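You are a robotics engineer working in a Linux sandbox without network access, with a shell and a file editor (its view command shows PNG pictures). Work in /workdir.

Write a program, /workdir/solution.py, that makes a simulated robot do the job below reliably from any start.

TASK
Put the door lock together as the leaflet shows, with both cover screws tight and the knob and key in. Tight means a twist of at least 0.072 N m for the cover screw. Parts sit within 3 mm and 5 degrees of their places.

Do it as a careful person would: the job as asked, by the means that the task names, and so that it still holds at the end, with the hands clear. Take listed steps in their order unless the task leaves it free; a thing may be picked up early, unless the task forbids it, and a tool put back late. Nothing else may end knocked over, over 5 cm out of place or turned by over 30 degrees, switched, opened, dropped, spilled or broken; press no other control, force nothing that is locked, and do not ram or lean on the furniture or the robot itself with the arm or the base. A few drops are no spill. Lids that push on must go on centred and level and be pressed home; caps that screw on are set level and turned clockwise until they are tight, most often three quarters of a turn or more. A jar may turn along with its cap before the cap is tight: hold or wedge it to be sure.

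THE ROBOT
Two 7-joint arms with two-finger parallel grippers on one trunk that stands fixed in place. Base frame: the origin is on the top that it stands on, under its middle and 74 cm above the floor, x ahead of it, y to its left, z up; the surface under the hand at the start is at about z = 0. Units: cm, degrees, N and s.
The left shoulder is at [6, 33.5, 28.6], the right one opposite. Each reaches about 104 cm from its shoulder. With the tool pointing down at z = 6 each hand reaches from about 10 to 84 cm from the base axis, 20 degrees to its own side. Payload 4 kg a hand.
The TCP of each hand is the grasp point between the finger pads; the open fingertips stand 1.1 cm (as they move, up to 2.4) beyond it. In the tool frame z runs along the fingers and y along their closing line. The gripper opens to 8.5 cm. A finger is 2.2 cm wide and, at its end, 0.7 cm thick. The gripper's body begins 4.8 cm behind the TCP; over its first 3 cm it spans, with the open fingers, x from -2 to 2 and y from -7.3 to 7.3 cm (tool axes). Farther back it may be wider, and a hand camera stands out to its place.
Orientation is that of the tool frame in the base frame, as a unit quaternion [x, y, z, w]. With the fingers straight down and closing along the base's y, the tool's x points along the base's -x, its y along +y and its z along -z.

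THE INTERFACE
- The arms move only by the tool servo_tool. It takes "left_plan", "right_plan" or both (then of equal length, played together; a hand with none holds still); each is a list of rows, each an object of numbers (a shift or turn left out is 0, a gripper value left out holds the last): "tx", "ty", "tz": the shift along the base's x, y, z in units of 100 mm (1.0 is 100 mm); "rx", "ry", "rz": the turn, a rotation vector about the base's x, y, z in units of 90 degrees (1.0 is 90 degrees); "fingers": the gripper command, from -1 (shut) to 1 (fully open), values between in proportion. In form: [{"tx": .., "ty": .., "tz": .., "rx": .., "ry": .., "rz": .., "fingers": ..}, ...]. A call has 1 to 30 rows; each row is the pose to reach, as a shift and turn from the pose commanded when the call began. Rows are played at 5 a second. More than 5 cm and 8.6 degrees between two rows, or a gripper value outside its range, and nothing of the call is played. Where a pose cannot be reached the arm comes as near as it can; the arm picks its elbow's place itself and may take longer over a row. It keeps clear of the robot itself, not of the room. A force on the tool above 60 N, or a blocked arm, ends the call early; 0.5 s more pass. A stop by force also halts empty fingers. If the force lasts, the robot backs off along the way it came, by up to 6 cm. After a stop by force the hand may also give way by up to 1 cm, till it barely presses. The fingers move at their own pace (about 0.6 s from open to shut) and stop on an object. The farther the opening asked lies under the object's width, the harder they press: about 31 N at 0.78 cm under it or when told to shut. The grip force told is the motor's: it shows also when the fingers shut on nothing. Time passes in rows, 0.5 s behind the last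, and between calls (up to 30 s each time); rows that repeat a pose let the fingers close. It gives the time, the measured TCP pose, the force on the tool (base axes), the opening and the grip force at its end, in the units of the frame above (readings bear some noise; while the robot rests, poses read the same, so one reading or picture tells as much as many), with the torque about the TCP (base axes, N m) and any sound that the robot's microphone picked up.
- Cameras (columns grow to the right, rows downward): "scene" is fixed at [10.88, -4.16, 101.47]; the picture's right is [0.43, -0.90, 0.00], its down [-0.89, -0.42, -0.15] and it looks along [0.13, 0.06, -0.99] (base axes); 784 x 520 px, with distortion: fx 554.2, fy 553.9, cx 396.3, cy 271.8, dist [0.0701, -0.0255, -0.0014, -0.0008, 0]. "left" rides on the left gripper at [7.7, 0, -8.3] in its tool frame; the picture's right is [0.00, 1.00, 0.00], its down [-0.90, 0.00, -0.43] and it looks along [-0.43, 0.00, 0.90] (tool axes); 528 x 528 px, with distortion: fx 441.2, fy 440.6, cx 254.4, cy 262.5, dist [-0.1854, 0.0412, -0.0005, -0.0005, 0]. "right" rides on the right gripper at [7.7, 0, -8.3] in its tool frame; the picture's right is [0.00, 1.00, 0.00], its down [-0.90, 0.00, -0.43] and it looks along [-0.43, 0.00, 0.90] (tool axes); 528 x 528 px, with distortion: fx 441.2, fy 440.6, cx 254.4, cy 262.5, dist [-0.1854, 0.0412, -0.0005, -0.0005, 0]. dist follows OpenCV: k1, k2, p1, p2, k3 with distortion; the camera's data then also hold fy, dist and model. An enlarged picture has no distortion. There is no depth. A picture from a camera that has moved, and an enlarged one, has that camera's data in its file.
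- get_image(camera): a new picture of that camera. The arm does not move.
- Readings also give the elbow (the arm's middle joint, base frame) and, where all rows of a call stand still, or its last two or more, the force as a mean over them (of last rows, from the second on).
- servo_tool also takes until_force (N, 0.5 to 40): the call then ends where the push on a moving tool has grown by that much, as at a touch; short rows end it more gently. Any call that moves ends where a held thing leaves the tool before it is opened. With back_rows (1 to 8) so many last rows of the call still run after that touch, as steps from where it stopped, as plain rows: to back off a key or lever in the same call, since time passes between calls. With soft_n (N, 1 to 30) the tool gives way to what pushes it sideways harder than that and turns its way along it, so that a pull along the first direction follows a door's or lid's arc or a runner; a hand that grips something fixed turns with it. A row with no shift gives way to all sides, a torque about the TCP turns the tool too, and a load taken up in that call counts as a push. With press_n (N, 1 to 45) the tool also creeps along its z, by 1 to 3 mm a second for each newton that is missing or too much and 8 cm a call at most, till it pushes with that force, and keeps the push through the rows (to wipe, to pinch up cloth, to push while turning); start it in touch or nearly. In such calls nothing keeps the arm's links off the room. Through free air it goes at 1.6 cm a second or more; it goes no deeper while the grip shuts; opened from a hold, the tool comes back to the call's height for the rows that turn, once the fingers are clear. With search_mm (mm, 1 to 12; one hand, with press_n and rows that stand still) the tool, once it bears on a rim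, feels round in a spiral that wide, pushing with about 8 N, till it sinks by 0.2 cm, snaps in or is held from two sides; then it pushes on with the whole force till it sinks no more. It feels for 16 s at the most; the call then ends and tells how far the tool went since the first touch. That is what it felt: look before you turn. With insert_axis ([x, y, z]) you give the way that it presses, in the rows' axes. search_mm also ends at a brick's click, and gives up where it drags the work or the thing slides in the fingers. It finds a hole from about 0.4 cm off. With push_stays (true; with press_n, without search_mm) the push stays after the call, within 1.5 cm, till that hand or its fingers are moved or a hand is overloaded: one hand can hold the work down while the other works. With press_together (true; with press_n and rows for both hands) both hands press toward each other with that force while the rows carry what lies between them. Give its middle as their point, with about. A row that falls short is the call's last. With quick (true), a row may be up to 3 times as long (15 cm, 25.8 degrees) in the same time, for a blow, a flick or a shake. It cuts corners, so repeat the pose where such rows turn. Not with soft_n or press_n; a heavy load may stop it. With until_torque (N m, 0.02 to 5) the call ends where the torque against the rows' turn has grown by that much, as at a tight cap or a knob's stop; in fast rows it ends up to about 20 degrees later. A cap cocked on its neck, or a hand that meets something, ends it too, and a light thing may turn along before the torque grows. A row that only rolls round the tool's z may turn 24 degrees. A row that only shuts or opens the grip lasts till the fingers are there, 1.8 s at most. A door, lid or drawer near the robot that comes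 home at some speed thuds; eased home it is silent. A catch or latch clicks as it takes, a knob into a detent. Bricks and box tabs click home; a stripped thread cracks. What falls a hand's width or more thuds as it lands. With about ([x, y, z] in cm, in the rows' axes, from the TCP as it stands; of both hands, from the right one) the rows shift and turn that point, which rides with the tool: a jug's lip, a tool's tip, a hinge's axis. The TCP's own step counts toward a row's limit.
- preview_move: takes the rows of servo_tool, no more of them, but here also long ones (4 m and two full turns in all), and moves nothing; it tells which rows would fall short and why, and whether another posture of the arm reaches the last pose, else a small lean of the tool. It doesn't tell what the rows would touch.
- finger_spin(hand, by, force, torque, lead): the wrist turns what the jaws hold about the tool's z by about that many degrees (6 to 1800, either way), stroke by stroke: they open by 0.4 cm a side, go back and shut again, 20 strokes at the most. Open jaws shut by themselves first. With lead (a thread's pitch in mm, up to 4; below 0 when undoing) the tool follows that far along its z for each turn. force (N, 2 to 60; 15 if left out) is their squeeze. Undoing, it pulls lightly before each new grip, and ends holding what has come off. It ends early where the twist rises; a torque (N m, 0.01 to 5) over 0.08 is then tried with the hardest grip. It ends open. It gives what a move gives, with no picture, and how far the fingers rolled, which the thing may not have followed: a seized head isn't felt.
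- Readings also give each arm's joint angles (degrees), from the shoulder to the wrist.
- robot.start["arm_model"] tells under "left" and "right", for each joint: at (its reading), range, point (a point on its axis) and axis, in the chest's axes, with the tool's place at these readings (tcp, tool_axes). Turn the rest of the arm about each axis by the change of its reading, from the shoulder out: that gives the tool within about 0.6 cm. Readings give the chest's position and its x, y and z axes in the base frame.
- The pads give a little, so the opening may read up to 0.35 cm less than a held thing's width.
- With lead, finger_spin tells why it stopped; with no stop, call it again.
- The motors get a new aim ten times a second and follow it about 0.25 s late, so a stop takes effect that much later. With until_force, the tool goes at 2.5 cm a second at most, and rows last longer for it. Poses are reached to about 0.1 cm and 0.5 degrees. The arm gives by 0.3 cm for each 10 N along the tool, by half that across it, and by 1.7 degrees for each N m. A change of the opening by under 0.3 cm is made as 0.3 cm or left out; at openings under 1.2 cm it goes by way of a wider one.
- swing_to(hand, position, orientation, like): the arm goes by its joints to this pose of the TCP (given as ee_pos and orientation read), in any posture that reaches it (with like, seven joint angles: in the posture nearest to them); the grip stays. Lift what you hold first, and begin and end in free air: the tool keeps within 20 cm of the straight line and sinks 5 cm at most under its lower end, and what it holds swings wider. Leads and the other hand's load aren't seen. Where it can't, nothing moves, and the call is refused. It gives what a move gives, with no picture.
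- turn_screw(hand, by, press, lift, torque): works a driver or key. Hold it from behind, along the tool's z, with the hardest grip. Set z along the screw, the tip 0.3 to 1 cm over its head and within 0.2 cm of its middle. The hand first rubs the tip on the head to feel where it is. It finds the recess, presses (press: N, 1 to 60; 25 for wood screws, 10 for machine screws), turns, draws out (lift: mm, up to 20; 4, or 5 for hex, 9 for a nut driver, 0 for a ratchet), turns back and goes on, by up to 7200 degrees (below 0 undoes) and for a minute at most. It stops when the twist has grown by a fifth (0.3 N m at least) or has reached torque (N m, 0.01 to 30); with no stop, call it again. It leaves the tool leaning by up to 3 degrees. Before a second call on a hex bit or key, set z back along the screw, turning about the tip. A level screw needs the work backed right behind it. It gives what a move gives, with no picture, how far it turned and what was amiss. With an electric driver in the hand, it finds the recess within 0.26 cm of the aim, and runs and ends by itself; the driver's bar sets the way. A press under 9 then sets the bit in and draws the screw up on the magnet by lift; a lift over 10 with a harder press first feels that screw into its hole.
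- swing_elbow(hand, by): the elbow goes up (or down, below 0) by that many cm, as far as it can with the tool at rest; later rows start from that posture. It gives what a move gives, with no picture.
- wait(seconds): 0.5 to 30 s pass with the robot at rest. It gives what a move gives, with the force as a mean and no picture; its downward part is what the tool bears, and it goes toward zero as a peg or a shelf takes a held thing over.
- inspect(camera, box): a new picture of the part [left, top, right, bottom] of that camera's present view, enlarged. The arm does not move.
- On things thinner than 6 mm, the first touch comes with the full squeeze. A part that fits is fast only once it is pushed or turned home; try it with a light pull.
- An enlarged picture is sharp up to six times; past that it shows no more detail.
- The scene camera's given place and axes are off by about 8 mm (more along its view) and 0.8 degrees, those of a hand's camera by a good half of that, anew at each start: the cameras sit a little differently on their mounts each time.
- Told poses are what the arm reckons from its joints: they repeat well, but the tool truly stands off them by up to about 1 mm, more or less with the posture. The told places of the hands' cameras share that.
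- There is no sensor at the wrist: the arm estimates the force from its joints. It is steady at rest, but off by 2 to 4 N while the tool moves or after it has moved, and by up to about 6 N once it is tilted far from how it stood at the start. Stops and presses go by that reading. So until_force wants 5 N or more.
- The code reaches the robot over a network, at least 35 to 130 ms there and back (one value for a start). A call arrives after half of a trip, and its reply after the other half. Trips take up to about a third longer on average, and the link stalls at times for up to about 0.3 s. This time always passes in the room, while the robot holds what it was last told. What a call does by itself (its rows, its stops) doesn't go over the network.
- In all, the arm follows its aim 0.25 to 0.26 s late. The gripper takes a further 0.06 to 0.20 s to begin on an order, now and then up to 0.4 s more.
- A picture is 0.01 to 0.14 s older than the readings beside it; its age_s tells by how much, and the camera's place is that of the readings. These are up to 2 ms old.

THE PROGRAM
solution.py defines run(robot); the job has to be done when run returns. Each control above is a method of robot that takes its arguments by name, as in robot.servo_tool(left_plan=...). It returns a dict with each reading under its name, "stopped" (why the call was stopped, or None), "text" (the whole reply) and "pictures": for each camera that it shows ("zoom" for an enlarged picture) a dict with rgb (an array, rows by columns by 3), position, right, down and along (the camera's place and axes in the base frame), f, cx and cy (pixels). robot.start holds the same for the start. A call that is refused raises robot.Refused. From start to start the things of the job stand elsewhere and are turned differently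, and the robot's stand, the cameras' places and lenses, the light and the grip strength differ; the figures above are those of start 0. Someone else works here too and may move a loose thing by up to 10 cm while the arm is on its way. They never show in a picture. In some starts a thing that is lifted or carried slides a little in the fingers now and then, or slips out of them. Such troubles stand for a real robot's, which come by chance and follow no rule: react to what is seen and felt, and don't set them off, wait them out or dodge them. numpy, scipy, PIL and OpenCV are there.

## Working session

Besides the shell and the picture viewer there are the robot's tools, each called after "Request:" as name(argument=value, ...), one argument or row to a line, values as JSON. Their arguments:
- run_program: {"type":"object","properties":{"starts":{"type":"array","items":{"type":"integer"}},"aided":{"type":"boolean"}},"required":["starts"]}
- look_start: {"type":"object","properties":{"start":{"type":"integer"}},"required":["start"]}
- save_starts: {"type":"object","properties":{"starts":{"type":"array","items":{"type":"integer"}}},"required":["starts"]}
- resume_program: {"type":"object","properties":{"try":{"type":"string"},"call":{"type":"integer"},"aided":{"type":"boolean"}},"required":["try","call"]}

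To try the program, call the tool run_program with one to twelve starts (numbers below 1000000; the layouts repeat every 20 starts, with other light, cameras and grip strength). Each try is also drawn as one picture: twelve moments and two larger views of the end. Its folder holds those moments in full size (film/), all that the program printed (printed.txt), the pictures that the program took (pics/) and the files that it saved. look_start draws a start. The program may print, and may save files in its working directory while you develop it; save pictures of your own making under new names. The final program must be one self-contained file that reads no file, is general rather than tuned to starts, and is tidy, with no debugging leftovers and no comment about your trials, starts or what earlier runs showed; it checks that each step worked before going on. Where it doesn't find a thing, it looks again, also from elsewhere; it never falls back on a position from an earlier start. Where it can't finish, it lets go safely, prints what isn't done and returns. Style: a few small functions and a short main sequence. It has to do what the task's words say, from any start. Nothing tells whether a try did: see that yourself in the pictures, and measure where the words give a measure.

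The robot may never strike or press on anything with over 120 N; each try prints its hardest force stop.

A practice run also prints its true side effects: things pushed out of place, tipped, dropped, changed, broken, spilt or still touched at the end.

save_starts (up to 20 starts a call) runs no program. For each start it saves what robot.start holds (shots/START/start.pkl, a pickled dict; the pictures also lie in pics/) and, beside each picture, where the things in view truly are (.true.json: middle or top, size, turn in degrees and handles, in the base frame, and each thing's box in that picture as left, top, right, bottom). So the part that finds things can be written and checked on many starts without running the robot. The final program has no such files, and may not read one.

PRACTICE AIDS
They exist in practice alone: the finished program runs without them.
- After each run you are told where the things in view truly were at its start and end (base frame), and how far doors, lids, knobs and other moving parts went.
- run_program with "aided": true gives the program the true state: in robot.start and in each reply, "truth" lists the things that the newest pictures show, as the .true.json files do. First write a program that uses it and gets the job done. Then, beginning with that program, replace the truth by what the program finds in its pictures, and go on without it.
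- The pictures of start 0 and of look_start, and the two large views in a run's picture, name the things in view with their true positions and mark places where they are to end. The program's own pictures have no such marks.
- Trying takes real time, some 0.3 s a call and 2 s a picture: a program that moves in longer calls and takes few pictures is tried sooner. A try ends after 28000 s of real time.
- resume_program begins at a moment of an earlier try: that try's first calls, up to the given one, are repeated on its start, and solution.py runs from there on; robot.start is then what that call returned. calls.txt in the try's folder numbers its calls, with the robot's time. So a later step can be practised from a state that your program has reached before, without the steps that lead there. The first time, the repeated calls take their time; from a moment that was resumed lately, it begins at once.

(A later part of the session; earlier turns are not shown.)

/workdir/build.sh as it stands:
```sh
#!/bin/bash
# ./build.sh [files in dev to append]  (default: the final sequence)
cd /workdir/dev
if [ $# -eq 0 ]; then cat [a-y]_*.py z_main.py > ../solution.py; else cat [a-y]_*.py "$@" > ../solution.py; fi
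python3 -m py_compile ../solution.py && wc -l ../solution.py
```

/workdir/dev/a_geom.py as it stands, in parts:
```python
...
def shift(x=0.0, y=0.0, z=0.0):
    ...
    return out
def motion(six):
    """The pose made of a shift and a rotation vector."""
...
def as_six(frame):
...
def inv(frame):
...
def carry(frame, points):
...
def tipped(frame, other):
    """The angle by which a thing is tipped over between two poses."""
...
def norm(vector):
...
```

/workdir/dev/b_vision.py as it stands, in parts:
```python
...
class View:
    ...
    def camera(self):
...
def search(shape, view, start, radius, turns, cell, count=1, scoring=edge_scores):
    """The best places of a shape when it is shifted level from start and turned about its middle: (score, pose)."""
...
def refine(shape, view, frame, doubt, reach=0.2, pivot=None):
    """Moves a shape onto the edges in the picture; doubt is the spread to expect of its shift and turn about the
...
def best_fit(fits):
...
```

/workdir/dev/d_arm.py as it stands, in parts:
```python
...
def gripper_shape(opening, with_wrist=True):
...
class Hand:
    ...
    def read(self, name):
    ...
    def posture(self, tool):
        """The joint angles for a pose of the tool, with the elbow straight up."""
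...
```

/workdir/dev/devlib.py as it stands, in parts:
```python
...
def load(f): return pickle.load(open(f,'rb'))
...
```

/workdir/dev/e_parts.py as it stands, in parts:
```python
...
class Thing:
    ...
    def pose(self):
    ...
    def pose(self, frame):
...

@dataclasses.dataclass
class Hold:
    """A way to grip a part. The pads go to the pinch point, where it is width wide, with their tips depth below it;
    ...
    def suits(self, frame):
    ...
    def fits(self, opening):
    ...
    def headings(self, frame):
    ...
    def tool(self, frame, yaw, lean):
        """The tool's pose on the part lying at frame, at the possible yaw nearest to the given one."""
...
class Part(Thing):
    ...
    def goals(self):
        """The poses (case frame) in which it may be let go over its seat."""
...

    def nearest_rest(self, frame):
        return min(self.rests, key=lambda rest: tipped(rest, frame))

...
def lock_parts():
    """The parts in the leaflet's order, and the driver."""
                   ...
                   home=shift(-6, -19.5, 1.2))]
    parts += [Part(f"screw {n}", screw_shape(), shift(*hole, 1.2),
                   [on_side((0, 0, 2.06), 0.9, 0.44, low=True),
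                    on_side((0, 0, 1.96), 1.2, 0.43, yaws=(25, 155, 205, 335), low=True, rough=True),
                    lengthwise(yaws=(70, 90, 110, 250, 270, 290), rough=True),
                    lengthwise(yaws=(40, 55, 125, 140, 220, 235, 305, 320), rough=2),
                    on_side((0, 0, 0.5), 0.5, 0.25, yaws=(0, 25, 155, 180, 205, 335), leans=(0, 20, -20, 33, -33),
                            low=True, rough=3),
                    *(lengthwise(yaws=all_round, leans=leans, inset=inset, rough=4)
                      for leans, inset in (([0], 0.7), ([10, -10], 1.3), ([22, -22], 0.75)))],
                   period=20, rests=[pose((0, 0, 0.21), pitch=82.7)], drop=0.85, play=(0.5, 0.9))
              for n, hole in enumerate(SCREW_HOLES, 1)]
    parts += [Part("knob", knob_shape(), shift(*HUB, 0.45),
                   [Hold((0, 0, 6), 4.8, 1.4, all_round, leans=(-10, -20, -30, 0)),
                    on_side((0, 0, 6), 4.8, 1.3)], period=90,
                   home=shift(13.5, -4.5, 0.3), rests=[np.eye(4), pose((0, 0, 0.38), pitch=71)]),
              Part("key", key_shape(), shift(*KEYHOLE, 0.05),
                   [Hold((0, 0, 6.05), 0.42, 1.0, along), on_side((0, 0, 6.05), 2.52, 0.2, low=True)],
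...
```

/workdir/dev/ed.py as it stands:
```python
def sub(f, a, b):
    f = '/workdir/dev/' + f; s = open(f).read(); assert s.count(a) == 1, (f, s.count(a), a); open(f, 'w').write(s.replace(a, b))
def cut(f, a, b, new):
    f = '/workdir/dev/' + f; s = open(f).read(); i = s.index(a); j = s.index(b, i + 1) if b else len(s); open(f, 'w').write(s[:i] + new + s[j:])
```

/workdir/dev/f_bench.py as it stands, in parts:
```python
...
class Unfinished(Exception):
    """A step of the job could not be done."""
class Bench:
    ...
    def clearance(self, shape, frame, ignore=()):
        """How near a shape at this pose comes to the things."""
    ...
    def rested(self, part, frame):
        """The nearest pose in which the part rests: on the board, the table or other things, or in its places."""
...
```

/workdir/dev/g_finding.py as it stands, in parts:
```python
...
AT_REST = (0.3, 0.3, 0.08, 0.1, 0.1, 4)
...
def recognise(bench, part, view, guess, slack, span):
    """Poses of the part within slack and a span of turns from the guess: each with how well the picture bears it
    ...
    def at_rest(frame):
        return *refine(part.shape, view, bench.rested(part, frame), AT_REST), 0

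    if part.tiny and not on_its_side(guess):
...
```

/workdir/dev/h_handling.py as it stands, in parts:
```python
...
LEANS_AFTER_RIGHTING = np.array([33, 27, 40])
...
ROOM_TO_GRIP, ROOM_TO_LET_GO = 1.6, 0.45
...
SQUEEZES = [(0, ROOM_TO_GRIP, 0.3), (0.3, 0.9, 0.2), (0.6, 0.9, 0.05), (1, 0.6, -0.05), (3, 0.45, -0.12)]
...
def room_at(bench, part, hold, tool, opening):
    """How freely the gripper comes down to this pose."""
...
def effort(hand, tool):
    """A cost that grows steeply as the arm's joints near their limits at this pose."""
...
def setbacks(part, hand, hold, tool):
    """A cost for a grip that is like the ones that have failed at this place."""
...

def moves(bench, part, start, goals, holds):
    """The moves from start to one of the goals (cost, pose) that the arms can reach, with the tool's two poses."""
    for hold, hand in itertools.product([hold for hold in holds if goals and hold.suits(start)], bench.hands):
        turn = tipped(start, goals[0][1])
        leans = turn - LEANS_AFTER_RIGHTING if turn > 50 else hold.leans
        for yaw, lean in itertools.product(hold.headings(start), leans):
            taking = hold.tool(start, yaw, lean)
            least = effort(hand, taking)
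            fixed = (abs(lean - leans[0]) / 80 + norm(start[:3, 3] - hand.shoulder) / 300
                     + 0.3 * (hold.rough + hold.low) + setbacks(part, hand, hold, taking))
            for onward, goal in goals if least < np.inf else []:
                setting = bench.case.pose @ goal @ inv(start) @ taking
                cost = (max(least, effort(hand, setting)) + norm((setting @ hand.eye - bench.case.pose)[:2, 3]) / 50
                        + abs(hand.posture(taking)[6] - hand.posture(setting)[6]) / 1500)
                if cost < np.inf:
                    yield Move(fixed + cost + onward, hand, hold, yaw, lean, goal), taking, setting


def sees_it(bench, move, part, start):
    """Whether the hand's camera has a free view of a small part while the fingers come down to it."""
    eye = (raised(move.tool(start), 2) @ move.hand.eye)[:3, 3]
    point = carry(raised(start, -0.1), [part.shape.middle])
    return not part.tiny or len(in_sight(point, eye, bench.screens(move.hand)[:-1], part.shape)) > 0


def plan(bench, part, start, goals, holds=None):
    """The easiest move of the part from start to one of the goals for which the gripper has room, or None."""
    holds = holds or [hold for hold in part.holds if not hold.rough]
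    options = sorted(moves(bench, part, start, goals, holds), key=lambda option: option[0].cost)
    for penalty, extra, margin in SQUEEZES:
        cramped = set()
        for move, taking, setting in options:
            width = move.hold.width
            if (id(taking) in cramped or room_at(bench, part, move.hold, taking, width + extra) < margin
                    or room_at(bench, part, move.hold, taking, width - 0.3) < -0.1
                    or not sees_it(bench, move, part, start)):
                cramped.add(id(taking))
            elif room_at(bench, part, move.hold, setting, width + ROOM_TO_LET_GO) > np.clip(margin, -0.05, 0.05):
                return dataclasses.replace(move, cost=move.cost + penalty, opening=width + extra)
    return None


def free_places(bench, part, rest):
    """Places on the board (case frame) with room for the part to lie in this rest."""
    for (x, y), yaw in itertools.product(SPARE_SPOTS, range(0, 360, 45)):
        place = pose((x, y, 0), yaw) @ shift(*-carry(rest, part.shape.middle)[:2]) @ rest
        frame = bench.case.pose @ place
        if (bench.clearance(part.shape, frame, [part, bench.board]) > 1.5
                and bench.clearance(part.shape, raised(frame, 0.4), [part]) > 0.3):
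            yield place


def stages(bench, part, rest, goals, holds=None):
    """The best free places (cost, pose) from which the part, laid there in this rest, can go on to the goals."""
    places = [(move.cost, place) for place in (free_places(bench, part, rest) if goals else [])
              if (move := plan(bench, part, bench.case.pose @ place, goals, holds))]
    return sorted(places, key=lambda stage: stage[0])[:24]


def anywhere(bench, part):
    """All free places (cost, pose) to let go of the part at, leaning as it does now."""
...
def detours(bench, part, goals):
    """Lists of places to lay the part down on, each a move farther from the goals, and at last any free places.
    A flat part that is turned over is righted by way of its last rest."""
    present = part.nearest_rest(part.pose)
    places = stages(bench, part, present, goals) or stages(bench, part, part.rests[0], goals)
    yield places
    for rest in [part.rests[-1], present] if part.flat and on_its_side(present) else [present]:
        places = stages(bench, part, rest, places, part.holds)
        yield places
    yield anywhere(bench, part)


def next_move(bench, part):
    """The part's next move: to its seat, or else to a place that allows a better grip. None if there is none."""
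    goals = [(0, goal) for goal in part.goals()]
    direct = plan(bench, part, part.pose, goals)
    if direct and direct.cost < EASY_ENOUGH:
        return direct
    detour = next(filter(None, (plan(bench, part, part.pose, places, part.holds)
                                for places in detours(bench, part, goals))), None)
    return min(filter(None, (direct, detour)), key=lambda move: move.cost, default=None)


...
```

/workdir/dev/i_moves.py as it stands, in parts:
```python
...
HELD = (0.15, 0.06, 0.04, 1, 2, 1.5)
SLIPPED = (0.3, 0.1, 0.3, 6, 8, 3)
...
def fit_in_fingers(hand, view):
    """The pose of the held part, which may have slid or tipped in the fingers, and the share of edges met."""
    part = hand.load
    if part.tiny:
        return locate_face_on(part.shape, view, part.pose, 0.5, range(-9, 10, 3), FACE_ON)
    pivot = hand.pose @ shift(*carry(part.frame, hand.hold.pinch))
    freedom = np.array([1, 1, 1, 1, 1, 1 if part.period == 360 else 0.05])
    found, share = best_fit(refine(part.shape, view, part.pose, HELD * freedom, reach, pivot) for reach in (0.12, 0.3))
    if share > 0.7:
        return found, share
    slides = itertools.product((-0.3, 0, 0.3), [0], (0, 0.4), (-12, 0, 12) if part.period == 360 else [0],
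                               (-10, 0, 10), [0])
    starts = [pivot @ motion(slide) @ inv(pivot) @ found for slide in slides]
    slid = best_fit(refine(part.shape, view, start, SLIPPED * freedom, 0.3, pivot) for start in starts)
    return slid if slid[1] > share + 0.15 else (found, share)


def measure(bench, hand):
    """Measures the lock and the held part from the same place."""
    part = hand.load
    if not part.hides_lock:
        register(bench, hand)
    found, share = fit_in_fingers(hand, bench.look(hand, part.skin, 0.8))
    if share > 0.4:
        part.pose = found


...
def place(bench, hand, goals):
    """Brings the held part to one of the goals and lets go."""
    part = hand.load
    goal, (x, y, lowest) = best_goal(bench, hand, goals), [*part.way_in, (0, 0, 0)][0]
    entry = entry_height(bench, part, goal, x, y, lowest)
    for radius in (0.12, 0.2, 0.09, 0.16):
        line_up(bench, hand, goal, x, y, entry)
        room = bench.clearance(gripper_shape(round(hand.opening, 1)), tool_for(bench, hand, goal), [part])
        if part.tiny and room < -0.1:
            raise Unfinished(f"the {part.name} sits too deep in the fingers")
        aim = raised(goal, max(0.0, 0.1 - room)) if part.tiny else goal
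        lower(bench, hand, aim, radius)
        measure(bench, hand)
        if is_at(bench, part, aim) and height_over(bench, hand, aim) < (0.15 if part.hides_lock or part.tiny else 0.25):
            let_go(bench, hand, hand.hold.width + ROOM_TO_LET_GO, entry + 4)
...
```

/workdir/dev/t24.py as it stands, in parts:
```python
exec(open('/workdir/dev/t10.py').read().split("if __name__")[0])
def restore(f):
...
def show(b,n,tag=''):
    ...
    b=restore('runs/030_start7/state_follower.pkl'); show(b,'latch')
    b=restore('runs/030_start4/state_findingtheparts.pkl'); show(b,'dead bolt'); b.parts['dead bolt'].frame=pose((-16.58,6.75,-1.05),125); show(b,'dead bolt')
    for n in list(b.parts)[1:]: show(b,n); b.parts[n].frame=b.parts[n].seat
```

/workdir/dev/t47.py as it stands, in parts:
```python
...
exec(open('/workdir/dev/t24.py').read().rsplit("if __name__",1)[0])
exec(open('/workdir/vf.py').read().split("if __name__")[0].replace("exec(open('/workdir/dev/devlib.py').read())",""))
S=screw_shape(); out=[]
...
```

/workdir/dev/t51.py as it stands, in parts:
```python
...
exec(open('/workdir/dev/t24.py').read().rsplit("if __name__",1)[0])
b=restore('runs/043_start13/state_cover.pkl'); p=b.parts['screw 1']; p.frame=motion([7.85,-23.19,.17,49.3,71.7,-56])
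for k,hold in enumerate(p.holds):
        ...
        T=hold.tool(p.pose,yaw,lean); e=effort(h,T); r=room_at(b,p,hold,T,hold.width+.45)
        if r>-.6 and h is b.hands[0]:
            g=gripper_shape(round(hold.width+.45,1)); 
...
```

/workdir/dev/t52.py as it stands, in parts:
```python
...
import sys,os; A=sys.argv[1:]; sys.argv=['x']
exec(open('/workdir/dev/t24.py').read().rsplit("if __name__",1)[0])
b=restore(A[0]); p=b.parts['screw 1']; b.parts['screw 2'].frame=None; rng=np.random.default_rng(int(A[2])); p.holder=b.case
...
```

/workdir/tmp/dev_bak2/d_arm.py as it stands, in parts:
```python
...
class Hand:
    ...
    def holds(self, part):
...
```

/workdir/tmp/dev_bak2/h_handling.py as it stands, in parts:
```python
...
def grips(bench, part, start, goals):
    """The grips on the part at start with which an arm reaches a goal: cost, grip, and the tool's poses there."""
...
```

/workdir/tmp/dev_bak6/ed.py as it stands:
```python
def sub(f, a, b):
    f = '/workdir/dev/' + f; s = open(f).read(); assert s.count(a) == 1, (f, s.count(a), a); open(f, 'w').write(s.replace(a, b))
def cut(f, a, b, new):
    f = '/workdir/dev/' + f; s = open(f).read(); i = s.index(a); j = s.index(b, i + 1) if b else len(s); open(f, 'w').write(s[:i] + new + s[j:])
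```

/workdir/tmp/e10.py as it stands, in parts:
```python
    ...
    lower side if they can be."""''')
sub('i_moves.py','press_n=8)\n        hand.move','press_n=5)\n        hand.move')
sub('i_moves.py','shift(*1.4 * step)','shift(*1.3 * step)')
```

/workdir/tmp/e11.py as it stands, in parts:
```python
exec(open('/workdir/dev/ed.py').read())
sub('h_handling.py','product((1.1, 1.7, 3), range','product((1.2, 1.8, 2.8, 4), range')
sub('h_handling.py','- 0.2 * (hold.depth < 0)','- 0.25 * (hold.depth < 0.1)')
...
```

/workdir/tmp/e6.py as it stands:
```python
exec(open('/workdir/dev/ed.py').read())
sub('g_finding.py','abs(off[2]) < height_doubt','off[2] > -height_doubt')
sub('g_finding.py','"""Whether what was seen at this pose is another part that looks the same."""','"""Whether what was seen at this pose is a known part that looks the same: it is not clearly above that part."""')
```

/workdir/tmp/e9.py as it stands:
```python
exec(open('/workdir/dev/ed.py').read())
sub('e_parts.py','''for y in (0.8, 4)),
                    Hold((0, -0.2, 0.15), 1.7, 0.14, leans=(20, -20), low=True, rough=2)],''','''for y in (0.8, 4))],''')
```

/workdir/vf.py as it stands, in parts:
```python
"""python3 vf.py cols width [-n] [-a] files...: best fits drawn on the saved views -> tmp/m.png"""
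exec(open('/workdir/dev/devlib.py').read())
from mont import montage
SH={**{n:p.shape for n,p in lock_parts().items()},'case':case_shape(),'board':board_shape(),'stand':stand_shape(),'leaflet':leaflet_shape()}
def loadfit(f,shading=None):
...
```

View /workdir/tmp/m.png

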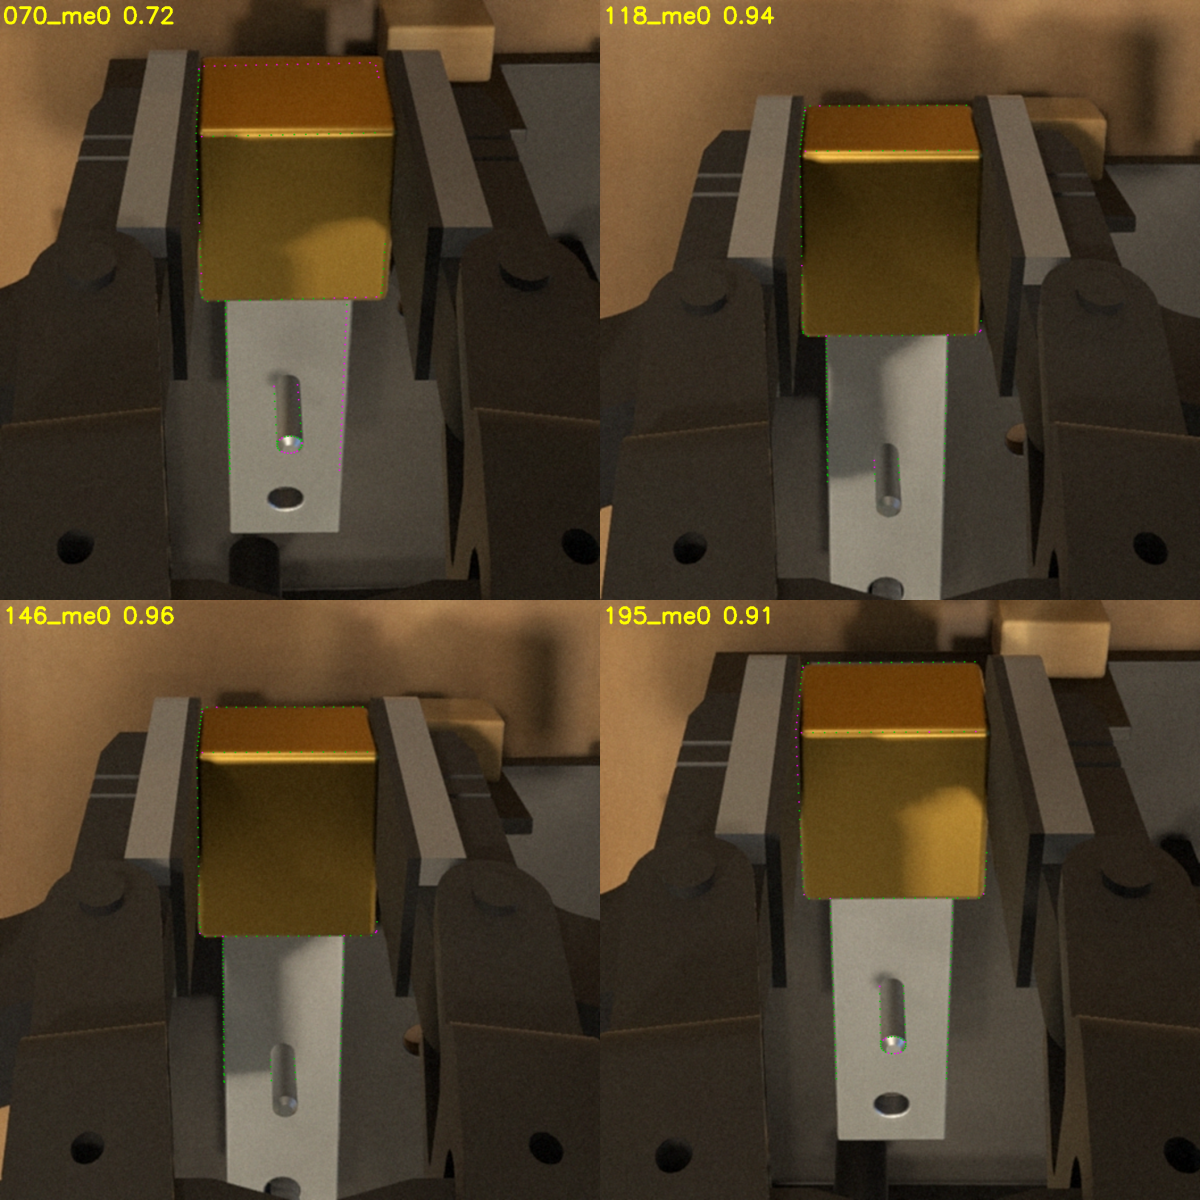

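```bash
cd /workdir; cat > dev/t53.py <<'EOF'
import sys,os,glob,re; sys.argv=['x']
exec(open('/workdir/dev/t24.py').read().rsplit("if __name__",1)[0])
exec(open('/workdir/vf.py').read().split("if __name__")[0].replace("exec(open('/workdir/dev/devlib.py').read())",""))
b=restore('runs/043_start19/state_findingtheparts.pkl'); p=b.parts['dead bolt']
for k in ('067','070','090','118','146','195'):
    v,d=loadfit(f'runs/043_start19/fits/{k}_me0.pkl'); T=[q for n,q,m in d['screens'] if n=='fingers'][0]
    n,st,F,s=max(d['fits'],key=lambda x:x[3]); b.case.pose=d['case']
    print(k,round(s,2),'room',round(b.clearance(gripper_shape(2.6),b.case.pose@p.seat@inv(F)@T,[p]),2),as_six(inv(p.holds[0].tool(F,257,0))@T).round(2))
    if k<'080':
        v.screens=[x for x in v.screens if x[0] is not SH['dead bolt']]
        pivot=T@shift(*carry(inv(T)@F,p.holds[0].pinch))
        R=[refine(p.shape,v,pivot@motion(sl)@inv(pivot)@F,SLIPPED,.3,pivot) for sl in itertools.product((-.3,0,.3),[0],(0,.4),(-12,0,12),(-10,0,10),[0])]
        for G,q in sorted(R,key=lambda r:-r[1])[:3]: print('   ',round(q,2),as_six(inv(F)@G).round(2))
import collections; S=collections.defaultdict(list)
for f in glob.glob('runs/04[03]_*/log.txt')+glob.glob('runs/03[5-9]_*/log.txt'):
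    name=None
    for l in open(f):
        m=re.search(r'PLAN (\w+)',l)
        if m: name=m[1]
        m=re.search(r'measure (.*) hand',l)
        if m and name: S[name].append(max(map(float,re.findall(r'\d\.\d\d',m[1]))))
for n,s in S.items(): print(n,len(s),np.percentile(s,[2,10,25,50,90]).round(2))
EOF
python3 dev/t53.py; sed -n '/^def refine/,/^def locate/p' dev/b_vision.py
```

```text
067 0.75 room 0.05 [ 0.03 -0.08  0.06 -1.32  0.13 -0.22]
    0.91 [-0.    0.45  0.21  1.86 -0.32 -0.27]
    0.9 [ 0.01  0.34  0.23  0.5  -1.09 -0.25]
    0.87 [-0.01  0.34  0.23  0.51  0.19 -0.29]
070 0.72 room 0.05 [ 0.07 -0.11  0.06 -1.71  0.03 -0.11]
    0.89 [-0.    0.42  0.2   1.62 -0.69 -0.3 ]
    0.85 [ 0.01  0.34  0.23  0.53 -1.83 -0.39]
    0.83 [ 0.    0.33  0.25  0.29 -0.72 -0.25]
090 0.95 room -0.34 [-0.69 -0.09  0.53 -0.58 10.51 -0.37]
118 0.94 room -0.32 [-0.78 -0.1   0.61 -0.8  11.2  -0.47]
146 0.96 room -0.29 [-0.78 -0.11  0.62 -0.73 11.27 -0.56]
195 0.91 room 0.04 [-0.02 -0.07 -0.    0.34 -0.08  0.35]
dead 131 [0.6  0.73 0.79 0.85 0.94]
lever 321 [0.81 0.85 0.87 0.9  0.95]
follower 108 [0.83 0.85 0.87 0.89 0.93]
latch 111 [0.58 0.67 0.71 0.75 0.84]
cover 100 [0.75 0.81 0.84 0.88 0.92]
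screw 239 [0.51 0.55 0.65 0.77 0.89]
driver 175 [0.86 0.89 0.9  0.92 0.95]
knob 93 [0.67 0.72 0.75 0.78 0.96]
key 54 [0.79 0.81 0.84 0.88 0.92]
def refine(shape, view, frame, doubt, reach=0.2, pivot=None):
    """Moves a shape onto the edges in the picture; doubt is the spread to expect of its shift and turn about the
    pivot. Returns the pose and the share of the visible edges that it meets."""
    pivot = shift(*carry(frame, shape.middle)) if pivot is None else pivot
    from_pivot, values, doubt = inv(pivot) @ frame, np.zeros(6), np.array(doubt, float)
    scale = view.scale(pivot[:3, 3])
    for span in np.maximum(np.geomspace(reach, 0.03, 9) * scale, 1.5):
        frame, *nudged = (pivot @ motion(values + nudge) @ from_pivot for nudge in 1e-3 * np.eye(7, 6, -1))
        points, at, normals, _ = view.edges(shape, frame)
        if len(points) < 12:
            return frame, 0.0
        offsets, worth = view.nearest_edges(at, normals, span)
        rates = 1e3 * np.array([((view.pixels(points, other) - at) * normals).sum(axis=1) for other in nudged])
        weights = balance(normals)
        pull = rates * 60 * weights * worth / (1 + (offsets / (0.35 * span)) ** 2) ** 2 / (0.33 * span) ** 2
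        values += np.linalg.solve(pull @ rates.T + np.diag(doubt ** -2), pull @ offsets - values / doubt ** 2)
    met = (worth > 0.2) & (np.abs(offsets) < max(0.04 * scale, 1.0))
    return pivot @ motion(values) @ from_pivot, weights[met].sum() * min(1, len(points) / max(25, 0.12 * len(shape.lines)))


def best_fit(fits):
    return max(fits, key=lambda fit: fit[1])


def locate(shape, view, starts, radius, turns, doubt):
```

```bash
cd /workdir; python3 - <<'EOF'
exec(open('/workdir/dev/ed.py').read())
sub('g_finding.py','''        return *refine(part.shape, view, bench.rested(part, frame), AT_REST), 0
''','''        resting, ray = bench.rested(part, frame), view.camera[:3, 3] - carry(frame, part.shape.middle)
        along_ray = shift(*carry(resting - frame, part.shape.middle)[2] * ray[:2] / ray[2])
        return *refine(part.shape, view, along_ray @ resting, AT_REST), 0
''')
sub('i_moves.py','''        if part.tiny and room < -0.1:
            raise Unfinished(f"the {part.name} sits too deep in the fingers")''','''        if room < (-0.1 if part.tiny else -0.2):
            raise Unfinished(f"the {part.name} sits badly in the fingers")''')
EOF
./build.sh; K=1 python3 dev/t45.py runs/043_start19/state_findingtheparts.pkl "dead bolt" runs/043_start19/fits/0{58,60}_ex0.pkl
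cat > dev/t54.py <<'EOF'
"""held fits: what a wider search would give; gripper room at the goal"""
import sys,os,glob,re; A=sys.argv[1:]; sys.argv=['x']
exec(open('/workdir/dev/t24.py').read().rsplit("if __name__",1)[0])
exec(open('/workdir/vf.py').read().split("if __name__")[0].replace("exec(open('/workdir/dev/devlib.py').read())",""))
P=lock_parts()
for f in sorted(sum([glob.glob(a+'/fits/*_me0.pkl') for a in A],[])):
    d=load(f); fits=[x for x in d['fits'] if x[0] in P]
    if not fits or P[fits[0][0]].tiny: continue
    n,st,F,s=max(fits[:2],key=lambda x:x[3]); p=P[n]
    if s>.85 or s<=.7: continue
    v,d=loadfit(f); v.screens=[x for x in v.screens if x[0] is not SH[n]]; T=[q for m,q,_ in d['screens'] if m=='fingers'][0]
    pivot=T@shift(*carry(inv(T)@F,p.holds[0].pinch)); ray=v.camera[:3,3]-carry(F,p.shape.middle); ray/=norm(ray)
    fr=np.array([1,1,1,1,1,1 if p.period==360 else .05])
    G,q=best_fit(refine(p.shape,v,shift(*k*ray)@F,SLIPPED*fr,.3,pivot) for k in (-.4,0,.4))
    if q>s+.05: print(f[5:-8],n,round(s,2),round(q,2),as_six(inv(F)@G).round(2),'off',as_six(inv(d['case']@p.seat)@F)[:3].round(2))
EOF
time python3 dev/t54.py 'runs/043_*' | cut -c1-150
```

```text
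1908 ../solution.py
058_ex0.pkl [-19.08   5.7   -0.96  -0.07  -0.01 -12.86] 0.9
060_ex0.pkl [-19.16   5.34  -1.21  -1.84  -0.36 -12.86] 0.91
043_start11/fits/225 latch 0.74 0.8 [0.01 0.01 0.04 0.22 0.12 0.06] off [ 0.15 -0.85  3.29]
043_start13/fits/097 dead bolt 0.81 0.93 [ 0.01 -0.08  0.37 -3.48 -0.01  0.11] off [ 0.11 -0.09  4.22]
043_start13/fits/100 dead bolt 0.81 0.95 [-0.01  0.04  0.32 -1.64  0.22 -0.02] off [-0.04 -0.01  2.5 ]
043_start13/fits/120 dead bolt 0.8 0.93 [ 0.01 -0.13  0.2  -2.38  0.05  0.11] off [0.05 0.14 0.95]
043_start14/fits/095 dead bolt 0.79 0.88 [-0.   -0.04  0.15 -0.32 -0.02 -0.09] off [-0.01  0.2   4.07]
043_start14/fits/102 dead bolt 0.7 0.79 [-0.   -0.01  0.05  0.66  0.39 -0.02] off [-0.07 -0.08  0.07]
043_start16/fits/480 knob 0.77 0.84 [ 0.51  0.11  0.13  0.54 -3.24  0.14] off [-0.01  0.15 -0.02]
043_start17/fits/431 knob 0.78 0.83 [ 0.14  0.05  0.07  0.26 -0.63 -0.01] off [-2.42 16.55  3.56]
043_start18/fits/387 driver 0.73 0.95 [-0.04  0.   -0.23 -0.01  0.14 -0.22] off [0.16 0.04 8.07]
043_start18/fits/389 driver 0.71 0.91 [-0.1   0.   -0.21 -0.02  0.32 -0.64] off [0.22 0.08 6.83]
043_start18/fits/485 key 0.83 0.92 [-0.16  0.   -0.22  0.11  0.85  0.4 ] off [-0.01 -0.02  0.06]
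043_start19/fits/067 dead bolt 0.75 0.89 [-0.    0.37  0.26  0.53 -0.2  -0.19] off [ 0.08 -0.04  4.18]
043_start19/fits/070 dead bolt 0.72 0.83 [ 0.    0.35  0.27  0.32 -0.7  -0.26] off [-0.07  0.03  2.52]
043_start6/fits/514 knob 0.73 0.8 [ 0.01  0.23  0.06  1.52 -0.27  0.  ] off [-0.14  0.    4.92]
043_start6/fits/521 knob 0.72 0.79 [-0.17  0.1   0.04  0.68  1.61 -0.34] off [0.07 0.23 0.  ]
real	0m10.358s
user	0m10.210s
sys	0m0.257s
```

```bash
cd /workdir; python3 - <<'EOF'
exec(open('/workdir/dev/ed.py').read())
cut('i_moves.py','''    found, share = best_fit(refine(part.shape, view, part.pose, HELD''','''def measure(''','''    found, share = best_fit(refine(part.shape, view, part.pose, HELD * freedom, reach, pivot) for reach in (0.12, 0.3))
    gaze = view.camera[:3, 2]
    nudges = [shift(*depth * gaze) for depth in (-0.4, 0, 0.4)]
    slides = [pivot @ motion(slide) @ inv(pivot) for slide in itertools.product(
        (-0.3, 0, 0.3), [0], (0, 0.4), (-12, 0, 12) if part.period == 360 else [0], (-10, 0, 10), [0])]
    for changes, good_enough, gain in ((nudges, 0.85, 0.08), (slides, 0.7, 0.15)):
        if share < good_enough:
            moved = best_fit(refine(part.shape, view, change @ found, SLIPPED * freedom, 0.3, pivot)
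                             for change in changes)
            found, share = moved if moved[1] > share + gain else (found, share)
    return found, share


''')
EOF
./build.sh; cat > tmp/q.py <<'EOF'
import sys,os; sys.argv=['x']
exec(open('/workdir/dev/t24.py').read().rsplit("if __name__",1)[0])
exec(open('/workdir/vf.py').read().split("if __name__")[0].replace("exec(open('/workdir/dev/devlib.py').read())",""))
b=restore('runs/043_start19/state_findingtheparts.pkl'); p=b.parts['dead bolt']; v,d=loadfit('runs/043_start19/fits/060_ex0.pkl'); b.case.pose=d['case']; v.screens=[x for x in v.screens if x[0] is not SH['dead bolt']]
for n,st,F,s in d['fits']: print(as_six(inv(b.case.pose)@st).round(2),as_six(inv(b.case.pose)@F).round(2),round(s,2))
for F,s,h in recognise(b,p,v,d['fits'][-1][1],.5,16): print(as_six(inv(b.case.pose)@F).round(2),round(s,2),h)
b=restore('runs/043_start13/state_cover.pkl'); b.parts['screw 1'].frame=motion([7.85,-23.19,.17,49.3,71.7,-56]); show(b,'screw 1')
EOF
python3 tmp/q.py; sed -n '449,456p' runs/043_start13/calls.txt
```

```text
1911 ../solution.py
[-19.15   5.34  -1.     0.     0.   -12.8 ] [-19.13   5.54  -1.06  -0.01   0.   -13.01] 0.65
[-19.14   5.32  -1.26  -1.62  -0.25 -12.8 ] [-19.16   5.34  -1.21  -1.84  -0.36 -12.86] 0.91
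[-19.16   5.36  -1.     0.     0.   -12.86] [-19.13   5.55  -1.05  -0.01   0.   -13.01] 0.65
[-19.15   5.4   -1.26  -1.62  -0.25 -12.8 ] [-19.15   5.4   -1.16  -1.76  -0.48 -12.88] 0.9
[-19.09   5.7   -1.02  -0.01  -0.02 -12.99] 0.78 0
[-19.09   5.7   -1.02  -0.01  -0.02 -12.99] 0.78 0
[-19.16   5.34  -1.21  -1.84  -0.36 -12.86] 0.91 0.1
[-19.15   5.4   -1.16  -1.76  -0.48 -12.88] 0.9 0.12
 screw 1 [  7.9 -23.2] None 176.4
449 705.6 s preview_move
450 707.1 s servo_tool
451 708.4 s servo_tool
452 709.6 s servo_tool
453 711.3 s servo_tool
454 717.9 s swing_to
455 718.0 s preview_move
456 719.9 s servo_tool
```

```bash
cd /workdir; sed -i 's/if r>-.6 and/if r>-.45 and/' dev/t51.py; python3 dev/t51.py | sed 's/np.float64//g'
```

```text
7 -9 -22 eff [(0.7), inf] room -0.13 -0.08 sees True ((-0.13), 'board')
7 11 -22 eff [(0.7), inf] room -0.19 -0.13 sees True ((-0.19), 'board')
```

```bash
cd /workdir; python3 dev/t24.py > tmp/old_plans.txt 2>&1; python3 - <<'EOF'
exec(open('/workdir/dev/ed.py').read())
cut('h_handling.py','def moves(bench','def sees_it(','''def grips(bench, part, start, goal, holds):
    """The ways in which the arms can take the part at start to lay it down as at goal: moves that end nowhere yet."""
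    for hold, hand in itertools.product([hold for hold in holds if hold.suits(start)], bench.hands):
        turn = tipped(start, goal)
        leans = turn - LEANS_AFTER_RIGHTING if turn > 50 else hold.leans
        for yaw, lean in itertools.product(hold.headings(start), leans):
            taking = hold.tool(start, yaw, lean)
            cost = (effort(hand, taking) + abs(lean - leans[0]) / 80 + norm(start[:3, 3] - hand.shoulder) / 300
                    + 0.3 * (hold.rough + hold.low) + setbacks(part, hand, hold, taking))
            if cost < np.inf:
                yield Move(cost, hand, hold, yaw, lean)


def moves(bench, grip, start, goals):
    """The moves with this grip from start to each of the goals (cost, pose), with the tool's pose there."""
    hand, taking = grip.hand, grip.tool(start)
    least, roll = effort(hand, taking), hand.posture(taking)[6]
    for onward, goal in goals:
        setting = bench.case.pose @ goal @ inv(start) @ taking
        cost = (max(0, effort(hand, setting) - least) + norm((setting @ hand.eye - bench.case.pose)[:2, 3]) / 50
                + abs(roll - hand.posture(setting)[6]) / 1500)
        yield dataclasses.replace(grip, cost=grip.cost + cost + onward, goal=goal), setting


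''')
cut('h_handling.py','def plan(bench','def free_places(','''def plan(bench, part, start, goals, holds=None):
    """The easiest move of the part from start to one of the goals for which the gripper has room, or None."""
    holds = holds or [hold for hold in part.holds if not hold.rough]
    options = sorted(grips(bench, part, start, goals[0][1], holds), key=lambda grip: grip.cost) if goals else []
    for penalty, extra, margin in SQUEEZES:
        best, limit = None, np.inf
        for grip in list(options):
            taking, width = grip.tool(start), grip.hold.width
            if grip.cost + min(onward for onward, _ in goals) > limit:
                break
            if room_at(bench, part, grip.hold, taking, width - 0.3) < -0.1 or not sees_it(bench, grip, part, start):
                options.remove(grip)
            elif room_at(bench, part, grip.hold, taking, width + extra) >= margin:
                for move, setting in sorted(moves(bench, grip, start, goals), key=lambda option: option[0].cost):
                    if move.cost < limit and (room_at(bench, part, move.hold, setting, width + ROOM_TO_LET_GO)
                                              > np.clip(margin, -0.05, 0.05)):
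                        best, limit = move, move.cost
        if best:
            return dataclasses.replace(best, cost=best.cost + penalty, opening=best.hold.width + extra)
    return None


''')
sub('h_handling.py','''@dataclasses.dataclass
class Move''','''@dataclasses.dataclass(eq=False)
class Move''')
sub('e_parts.py','''(([0], 0.7), ([10, -10], 1.3), ([22, -22], 0.75)))],''','''(([0], 0.7), ([10, -10], 1.3), ([22, -22], 0.7), ([20, -20], 1.15)))],''')
sub('e_parts.py','inset=inset, rough=4)','inset=inset, rough=3 + round(inset * 2))')
EOF
./build.sh; python3 dev/t24.py > tmp/new_plans.txt 2>&1; paste -d'\n' tmp/old_plans.txt tmp/new_plans.txt | sed 's/array//g' | cut -c1-130;  python3 tmp/q.py | tail -1
```

```text
1922 ../solution.py
 screw 1 [ 12.8 -10.5] (([10.3, 22.3]), 'left', 0, ([0.3, 0. , 2.5, 4.4])) 6.5
 screw 1 [ 12.8 -10.5] (([10.3, 22.3]), 'left', 0, ([0.3, 0. , 2.5, 4.4])) 10.7
 screw 2 [12. 16.] (([-3. , -5.8]), 'left', 0, ([89.3, 42.7,  2.5,  2.7])) 0.1
 screw 2 [12. 16.] (([-3. , -5.8]), 'left', 0, ([89.3, 42.7,  2.5,  2.7])) 0.4
 screw 2 [ 15.6 -15.7] None 231.5
 screw 2 [ 15.6 -15.7] None 102.4
 latch [ 5.4 15.3] (([ 2.4, -2. ]), 'left', 0, ([37.8, 10. ,  1.6,  1.9])) 1.2
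 latch [ 5.4 15.3] (([ 2.4, -2. ]), 'left', 0, ([37.8, 10. ,  1.6,  1.9])) 2.8
 dead bolt [-12.1  10.1] (([-2.4,  0. ]), 'left', 0, ([214.4, -30. ,   4.2,   1.3])) 0.2
 dead bolt [-12.1  10.1] (([-2.4,  0. ]), 'left', 0, ([214.4, -30. ,   4.2,   1.3])) 0.4
 dead bolt [-16.6   6.7] (([ 1. , 27.1]), 'left', 0, ([394.8, -30. ,   3.5,   3.2])) 5.7
 dead bolt [-16.6   6.7] (([ 1. , 27.1]), 'left', 0, ([394.8, -30. ,   3.5,   3.2])) 15.3
 lever 1 [ 4.4 31. ] (([-2.4,  0. ]), 'left', 0, ([89.8,  0. ,  3.8,  1.2])) 0.1
 lever 1 [ 4.4 31. ] (([-2.4,  0. ]), 'left', 0, ([89.8,  0. ,  3.8,  1.2])) 0.4
 lever 2 [-1.8 31. ] (([-2.4,  0. ]), 'right', 0, ([269.8,   0. ,   3.8,   1.2])) 0.1
 lever 2 [-1.8 31. ] (([-2.4,  0. ]), 'right', 0, ([269.8,   0. ,   3.8,   1.2])) 0.3
 lever 3 [-8. 31.] (([-2.4,  0. ]), 'right', 0, ([269.8,   0. ,   3.8,   1.2])) 0.1
 lever 3 [-8. 31.] (([-2.4,  0. ]), 'right', 0, ([269.8,   0. ,   3.8,   1.2])) 0.2
 follower [ 6.5 38.2] (([ 2.4, -2.7]), 'right', 0, ([274.3,   0. ,   3.4,   1.2])) 0.2
 follower [ 6.5 38.2] (([ 2.4, -2.7]), 'right', 0, ([274.3,   0. ,   3.4,   1.2])) 3.4
 latch [11.3 20.4] (([ 2.4, -2. ]), 'left', 0, ([80.5,  0. ,  1.6,  1.3])) 0.6
 latch [11.3 20.4] (([ 2.4, -2. ]), 'left', 0, ([80.5,  0. ,  1.6,  1.3])) 1.5
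 cover [ -6.  -19.5] (([0., 0.]), 'left', 0, ([41.4, 20. ,  4.2,  1.3])) 0.1
 cover [ -6.  -19.5] (([0., 0.]), 'left', 0, ([41.4, 20. ,  4.2,  1.3])) 0.2
 screw 1 [ 16.1 -10.2] (([11.7, 22.3]), 'right', 2, ([137.4,   0. ,   3.8,   3.8])) 7.1
 screw 1 [ 16.1 -10.2] (([11.7, 22.3]), 'right', 2, ([137.4,   0. ,   3.8,   3.8])) 16.4
 screw 2 [  6.5 -25.2] (([ 0.3, 23.7]), 'left', 7, ([-14.6, -22. ,   3.8,   5.9])) 9.0
 screw 2 [  6.5 -25.2] (([ 0.3, 23.7]), 'left', 7, ([-14.6, -22. ,   3.8,   5.9])) 16.3
 knob [13.6 -4.6] (([ 2.4, -2.7]), 'right', 0, ([271.8, -10. ,   6.4,   1. ])) 0.2
 knob [13.6 -4.6] (([ 2.4, -2.7]), 'right', 0, ([271.8, -10. ,   6.4,   1. ])) 2.5
 key [13.7  4. ] (([0.3, 1.8]), 'left', 0, ([179.8,   0. ,   2. ,   1.1])) 0.1
 key [13.7  4. ] (([0.3, 1.8]), 'left', 0, ([179.8,   0. ,   2. ,   1.1])) 0.4
 driver [ 13. -25.] (([ 13., -25.]), 'right', 0, ([179.8,   0. ,   5.8,   1.5])) 0.1
 driver [ 13. -25.] (([ 13., -25.]), 'right', 0, ([179.8,   0. ,   5.8,   1.5])) 0.1
 screw 1 [  7.9 -23.2] (array([ 1., 14.]), 'left', 8, array([ -8.7, -20. ,   3.1,   5.6])) 19.7
```

```bash
cd /workdir; cp tmp/dev_bak6/h_handling.py tmp/h_old.py; python3 - <<'EOF'
exec(open('/workdir/dev/ed.py').read())
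cut('h_handling.py','def grips(bench','def sees_it(','''def moves(bench, part, start, goals, holds):
    """The moves from start to one of the goals (cost, pose) that the arms can reach, with the tool's two poses."""
    for hold, hand in itertools.product([hold for hold in holds if goals and hold.suits(start)], bench.hands):
        turn = tipped(start, goals[0][1])
        leans = turn - LEANS_AFTER_RIGHTING if turn > 50 else hold.leans
        for yaw, lean in itertools.product(hold.headings(start), leans):
            taking = hold.tool(start, yaw, lean)
            least, roll = effort(hand, taking), hand.posture(taking)[6]
            fixed = (abs(lean - leans[0]) / 80 + norm(start[:3, 3] - hand.shoulder) / 300
                     + 0.3 * (hold.rough + hold.low) + setbacks(part, hand, hold, taking))
            for onward, goal in goals if least < np.inf else []:
                setting = bench.case.pose @ goal @ inv(start) @ taking
                cost = (max(least, effort(hand, setting)) + norm((setting @ hand.eye - bench.case.pose)[:2, 3]) / 50
                        + abs(roll - hand.posture(setting)[6]) / 1500)
                if cost < np.inf:
                    yield Move(fixed + cost + onward, hand, hold, yaw, lean, goal), taking, setting


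''')
cut('h_handling.py','def plan(bench','def free_places(','''def plan(bench, part, start, goals, holds):
    """The easiest move of the part from start to one of the goals for which the gripper has room, or None."""
    options = sorted(moves(bench, part, start, goals, holds), key=lambda option: option[0].cost)
    for penalty, extra, margin in SQUEEZES:
        cramped = set()
        for move, taking, setting in options:
            width = move.hold.width
            if (id(taking) in cramped or room_at(bench, part, move.hold, taking, width + extra) < margin
                    or room_at(bench, part, move.hold, taking, width - 0.3) < -0.1
                    or not sees_it(bench, move, part, start)):
                cramped.add(id(taking))
            elif room_at(bench, part, move.hold, setting, width + ROOM_TO_LET_GO) > np.clip(margin, -0.05, 0.05):
                return dataclasses.replace(move, cost=move.cost + penalty, opening=width + extra)
    return None


''')
sub('h_handling.py','''@dataclasses.dataclass(eq=False)
class Move''','''@dataclasses.dataclass
class Move''')
sub('h_handling.py','def stages(bench, part, rest, goals, holds=None):','def stages(bench, part, rest, goals, roughest=0):')
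sub('h_handling.py','''bench.case.pose @ place, goals, holds))]''','''bench.case.pose @ place, goals, part.holds_up_to(roughest)))]''')
sub('h_handling.py','places = stages(bench, part, rest, places, part.holds)','places = stages(bench, part, rest, places, 1)')
sub('h_handling.py','direct = plan(bench, part, part.pose, goals)','direct = plan(bench, part, part.pose, goals, part.holds_up_to(0))')
sub('h_handling.py','''    detour = next(filter(None, (plan(bench, part, part.pose, places, part.holds)
                                for places in detours(bench, part, goals))), None)
''','''    roughest = 2 if plan(bench, part, part.pose, anywhere(bench, part)[::3], part.holds_up_to(2)) else 9
    detour = next(filter(None, (plan(bench, part, part.pose, places, part.holds_up_to(roughest + len(part.missed)))
                                for places in detours(bench, part, goals))), None)
''')
sub('e_parts.py','''    def nearest_rest(self''','''    def holds_up_to(self, roughest):
        return [hold for hold in self.holds if hold.rough <= roughest]

    def nearest_rest(self''')
EOF
grep -n "plan(" dev/[a-j]_*.py | cut -c1-140
```

```text
dev/h_handling.py:73:def plan(bench, part, start, goals, holds):
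dev/h_handling.py:102:              if (move := plan(bench, part, bench.case.pose @ place, goals, part.holds_up_to(roughest)))]
dev/h_handling.py:126:    direct = plan(bench, part, part.pose, goals, part.holds_up_to(0))
dev/h_handling.py:129:    roughest = 2 if plan(bench, part, part.pose, anywhere(bench, part)[::3], part.holds_up_to(2)) else 9
dev/h_handling.py:130:    detour = next(filter(None, (plan(bench, part, part.pose, places, part.holds_up_to(roughest + len(part.missed)))
dev/h_handling.py:150:    return plan(bench, part, part.pose, goals, presses)
```

```bash
cd /workdir; python3 - <<'EOF'
exec(open('/workdir/dev/ed.py').read())
cut('h_handling.py','''    roughest = 2 if plan''','''    return min(filter(None, (direct''','''    detour = next(filter(None, (plan(bench, part, part.pose, places, part.holds_up_to(roughest))
                                for places in detours(bench, part, goals)
                                for roughest in (2 + len(part.missed), np.inf))), None)
''')
EOF
./build.sh; python3 dev/t24.py 2>&1 | sed 's/array//g' | cut -c1-130 | grep -E "screw|bolt";  python3 tmp/q.py | tail -1; ./build.sh debug.py exp15.py; echo /workdir/runs/043_start13/state_cover.pkl > resume.txt; echo "screw 1,7,-23" > part.txt; echo 453 > call.txt
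```

```text
1914 ../solution.py
 screw 1 [ 12.8 -10.5] (([10.3, 22.3]), 'left', 0, ([0.3, 0. , 2.5, 4.4])) 6.6
 screw 2 [12. 16.] (([-3. , -5.8]), 'left', 0, ([89.3, 42.7,  2.5,  2.7])) 0.1
 screw 2 [ 15.6 -15.7] None 264.2
 dead bolt [-12.1  10.1] (([-2.4,  0. ]), 'left', 0, ([214.4, -30. ,   4.2,   1.3])) 0.2
 dead bolt [-16.6   6.7] (([ 1. , 27.1]), 'left', 0, ([394.8, -30. ,   3.5,   3.2])) 6.1
 screw 1 [ 16.1 -10.2] (([11.7, 22.3]), 'right', 2, ([137.4,   0. ,   3.8,   3.8])) 7.0
 screw 2 [  6.5 -25.2] (([-0., 23.]), 'left', 3, ([-19.6, -24. ,   3.1,   5.6])) 12.4
 screw 1 [  7.9 -23.2] (array([ 1., 14.]), 'left', 8, array([ -8.7, -20. ,   3.1,   5.6])) 45.4
2003 ../solution.py
```

```bash
cd /workdir; python3 - <<'EOF'
exec(open('/workdir/dev/ed.py').read())
sub('h_handling.py','places = stages(bench, part, rest, places, 1)','places = stages(bench, part, rest, places[::1 if part.flat else 3], 1)')
EOF
./build.sh debug.py exp15.py
```

```text
2003 ../solution.py
```

Request:
resume_program(
  try="043_start13",
  call=453,
  aided=true,
)

```text
start 13: the program ran to its end; ended at 833 s after 54 calls; force stops 0; side effects: none; picture: runs/044_start13/film.png
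truly, at the start (base frame, cm): dead bolt middle [14.1, 11.6, 1.3], turned -92.0 degrees; lock lever middle [21.0, 31.2, 2.0], turned -90.0 degrees; lock lever middle [27.2, 31.2, 2.0], turned -90.0 degrees; lock lever middle [33.4, 31.2, 2.0], turned -90.0 degrees; latch follower middle [28.9, 21.9, 2.2], turned 171.0 degrees; spring latch middle [27.8, 37.1, 1.9], turned 179.0 degrees; lock cover middle [23.0, -21.0, 2.9], turned -90.0 degrees; door knob middle [40.9, -10.3, 4.8], turned -47.0 degrees; door key middle [42.7, 2.5, 4.8], turned -90.0 degrees; cover screw middle [36.1, -25.3, 1.3], turned 79.0 degrees; cover screw middle [44.1, -19.2, 1.3], turned -9.0 degrees; electric cross screwdriver middle [41.9, -26.5, 16.9], turned -90.0 degrees; way bar (green end pushed in: it drives in; red: o middle [41.4, -26.5, 11.8], slid to 0.5 (shut -0.5, open 0.5); tool block middle [42.0, -26.5, 4.5], turned -90.0 degrees; lock leaflet middle [59.0, -1.4, 13.3], turned -90.0 degrees; lock work board middle [31.5, -1.5, 2.3], turned -90.0 degrees
truly, at the end (base frame, cm): dead bolt middle [26.5, 2.6, 2.3], turned -90.0 degrees; lock lever middle [26.7, 0.2, 2.0], turned -94.0 degrees; latch follower middle [31.4, -4.2, 2.3], turned -90.0 degrees; spring latch middle [31.3, 0.8, 2.3], turned -90.0 degrees; lock cover middle [29.0, -1.4, 4.0], turned -90.0 degrees; door knob middle [40.9, -10.3, 4.8], turned -47.0 degrees; door key middle [42.7, 2.5, 4.8], turned -90.0 degrees; cover screw middle [28.9, 3.0, 3.3], turned 4.0 degrees; cover screw middle [44.1, -19.2, 1.3], turned -9.0 degrees; lock case middle [28.9, -1.5, 2.5], turned -90.0 degrees; lock work board middle [31.5, -1.5, 2.3], turned -90.0 degrees; lock leaflet middle [59.0, -1.4, 13.3], turned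 -90.0 degrees; way bar (green end pushed in: it drives in; red: o middle [41.4, -26.4, 11.8], slid to 0.5 (shut -0.5, open 0.5); electric cross screwdriver middle [41.9, -26.4, 16.9], turned -90.0 degrees; tool block middle [42.0, -26.5, 4.5], turned -90.0 degrees; cross screwdriver middle [29.0, -36.5, 2.5], turned 0.0 degrees
truly, parts that move: way bar (green end pushed in: it drives in; red: o slides from -5 (shut) to 5 (open) mm: 5 at the start, 5 to 5 on the way, 5 at the end
done
```

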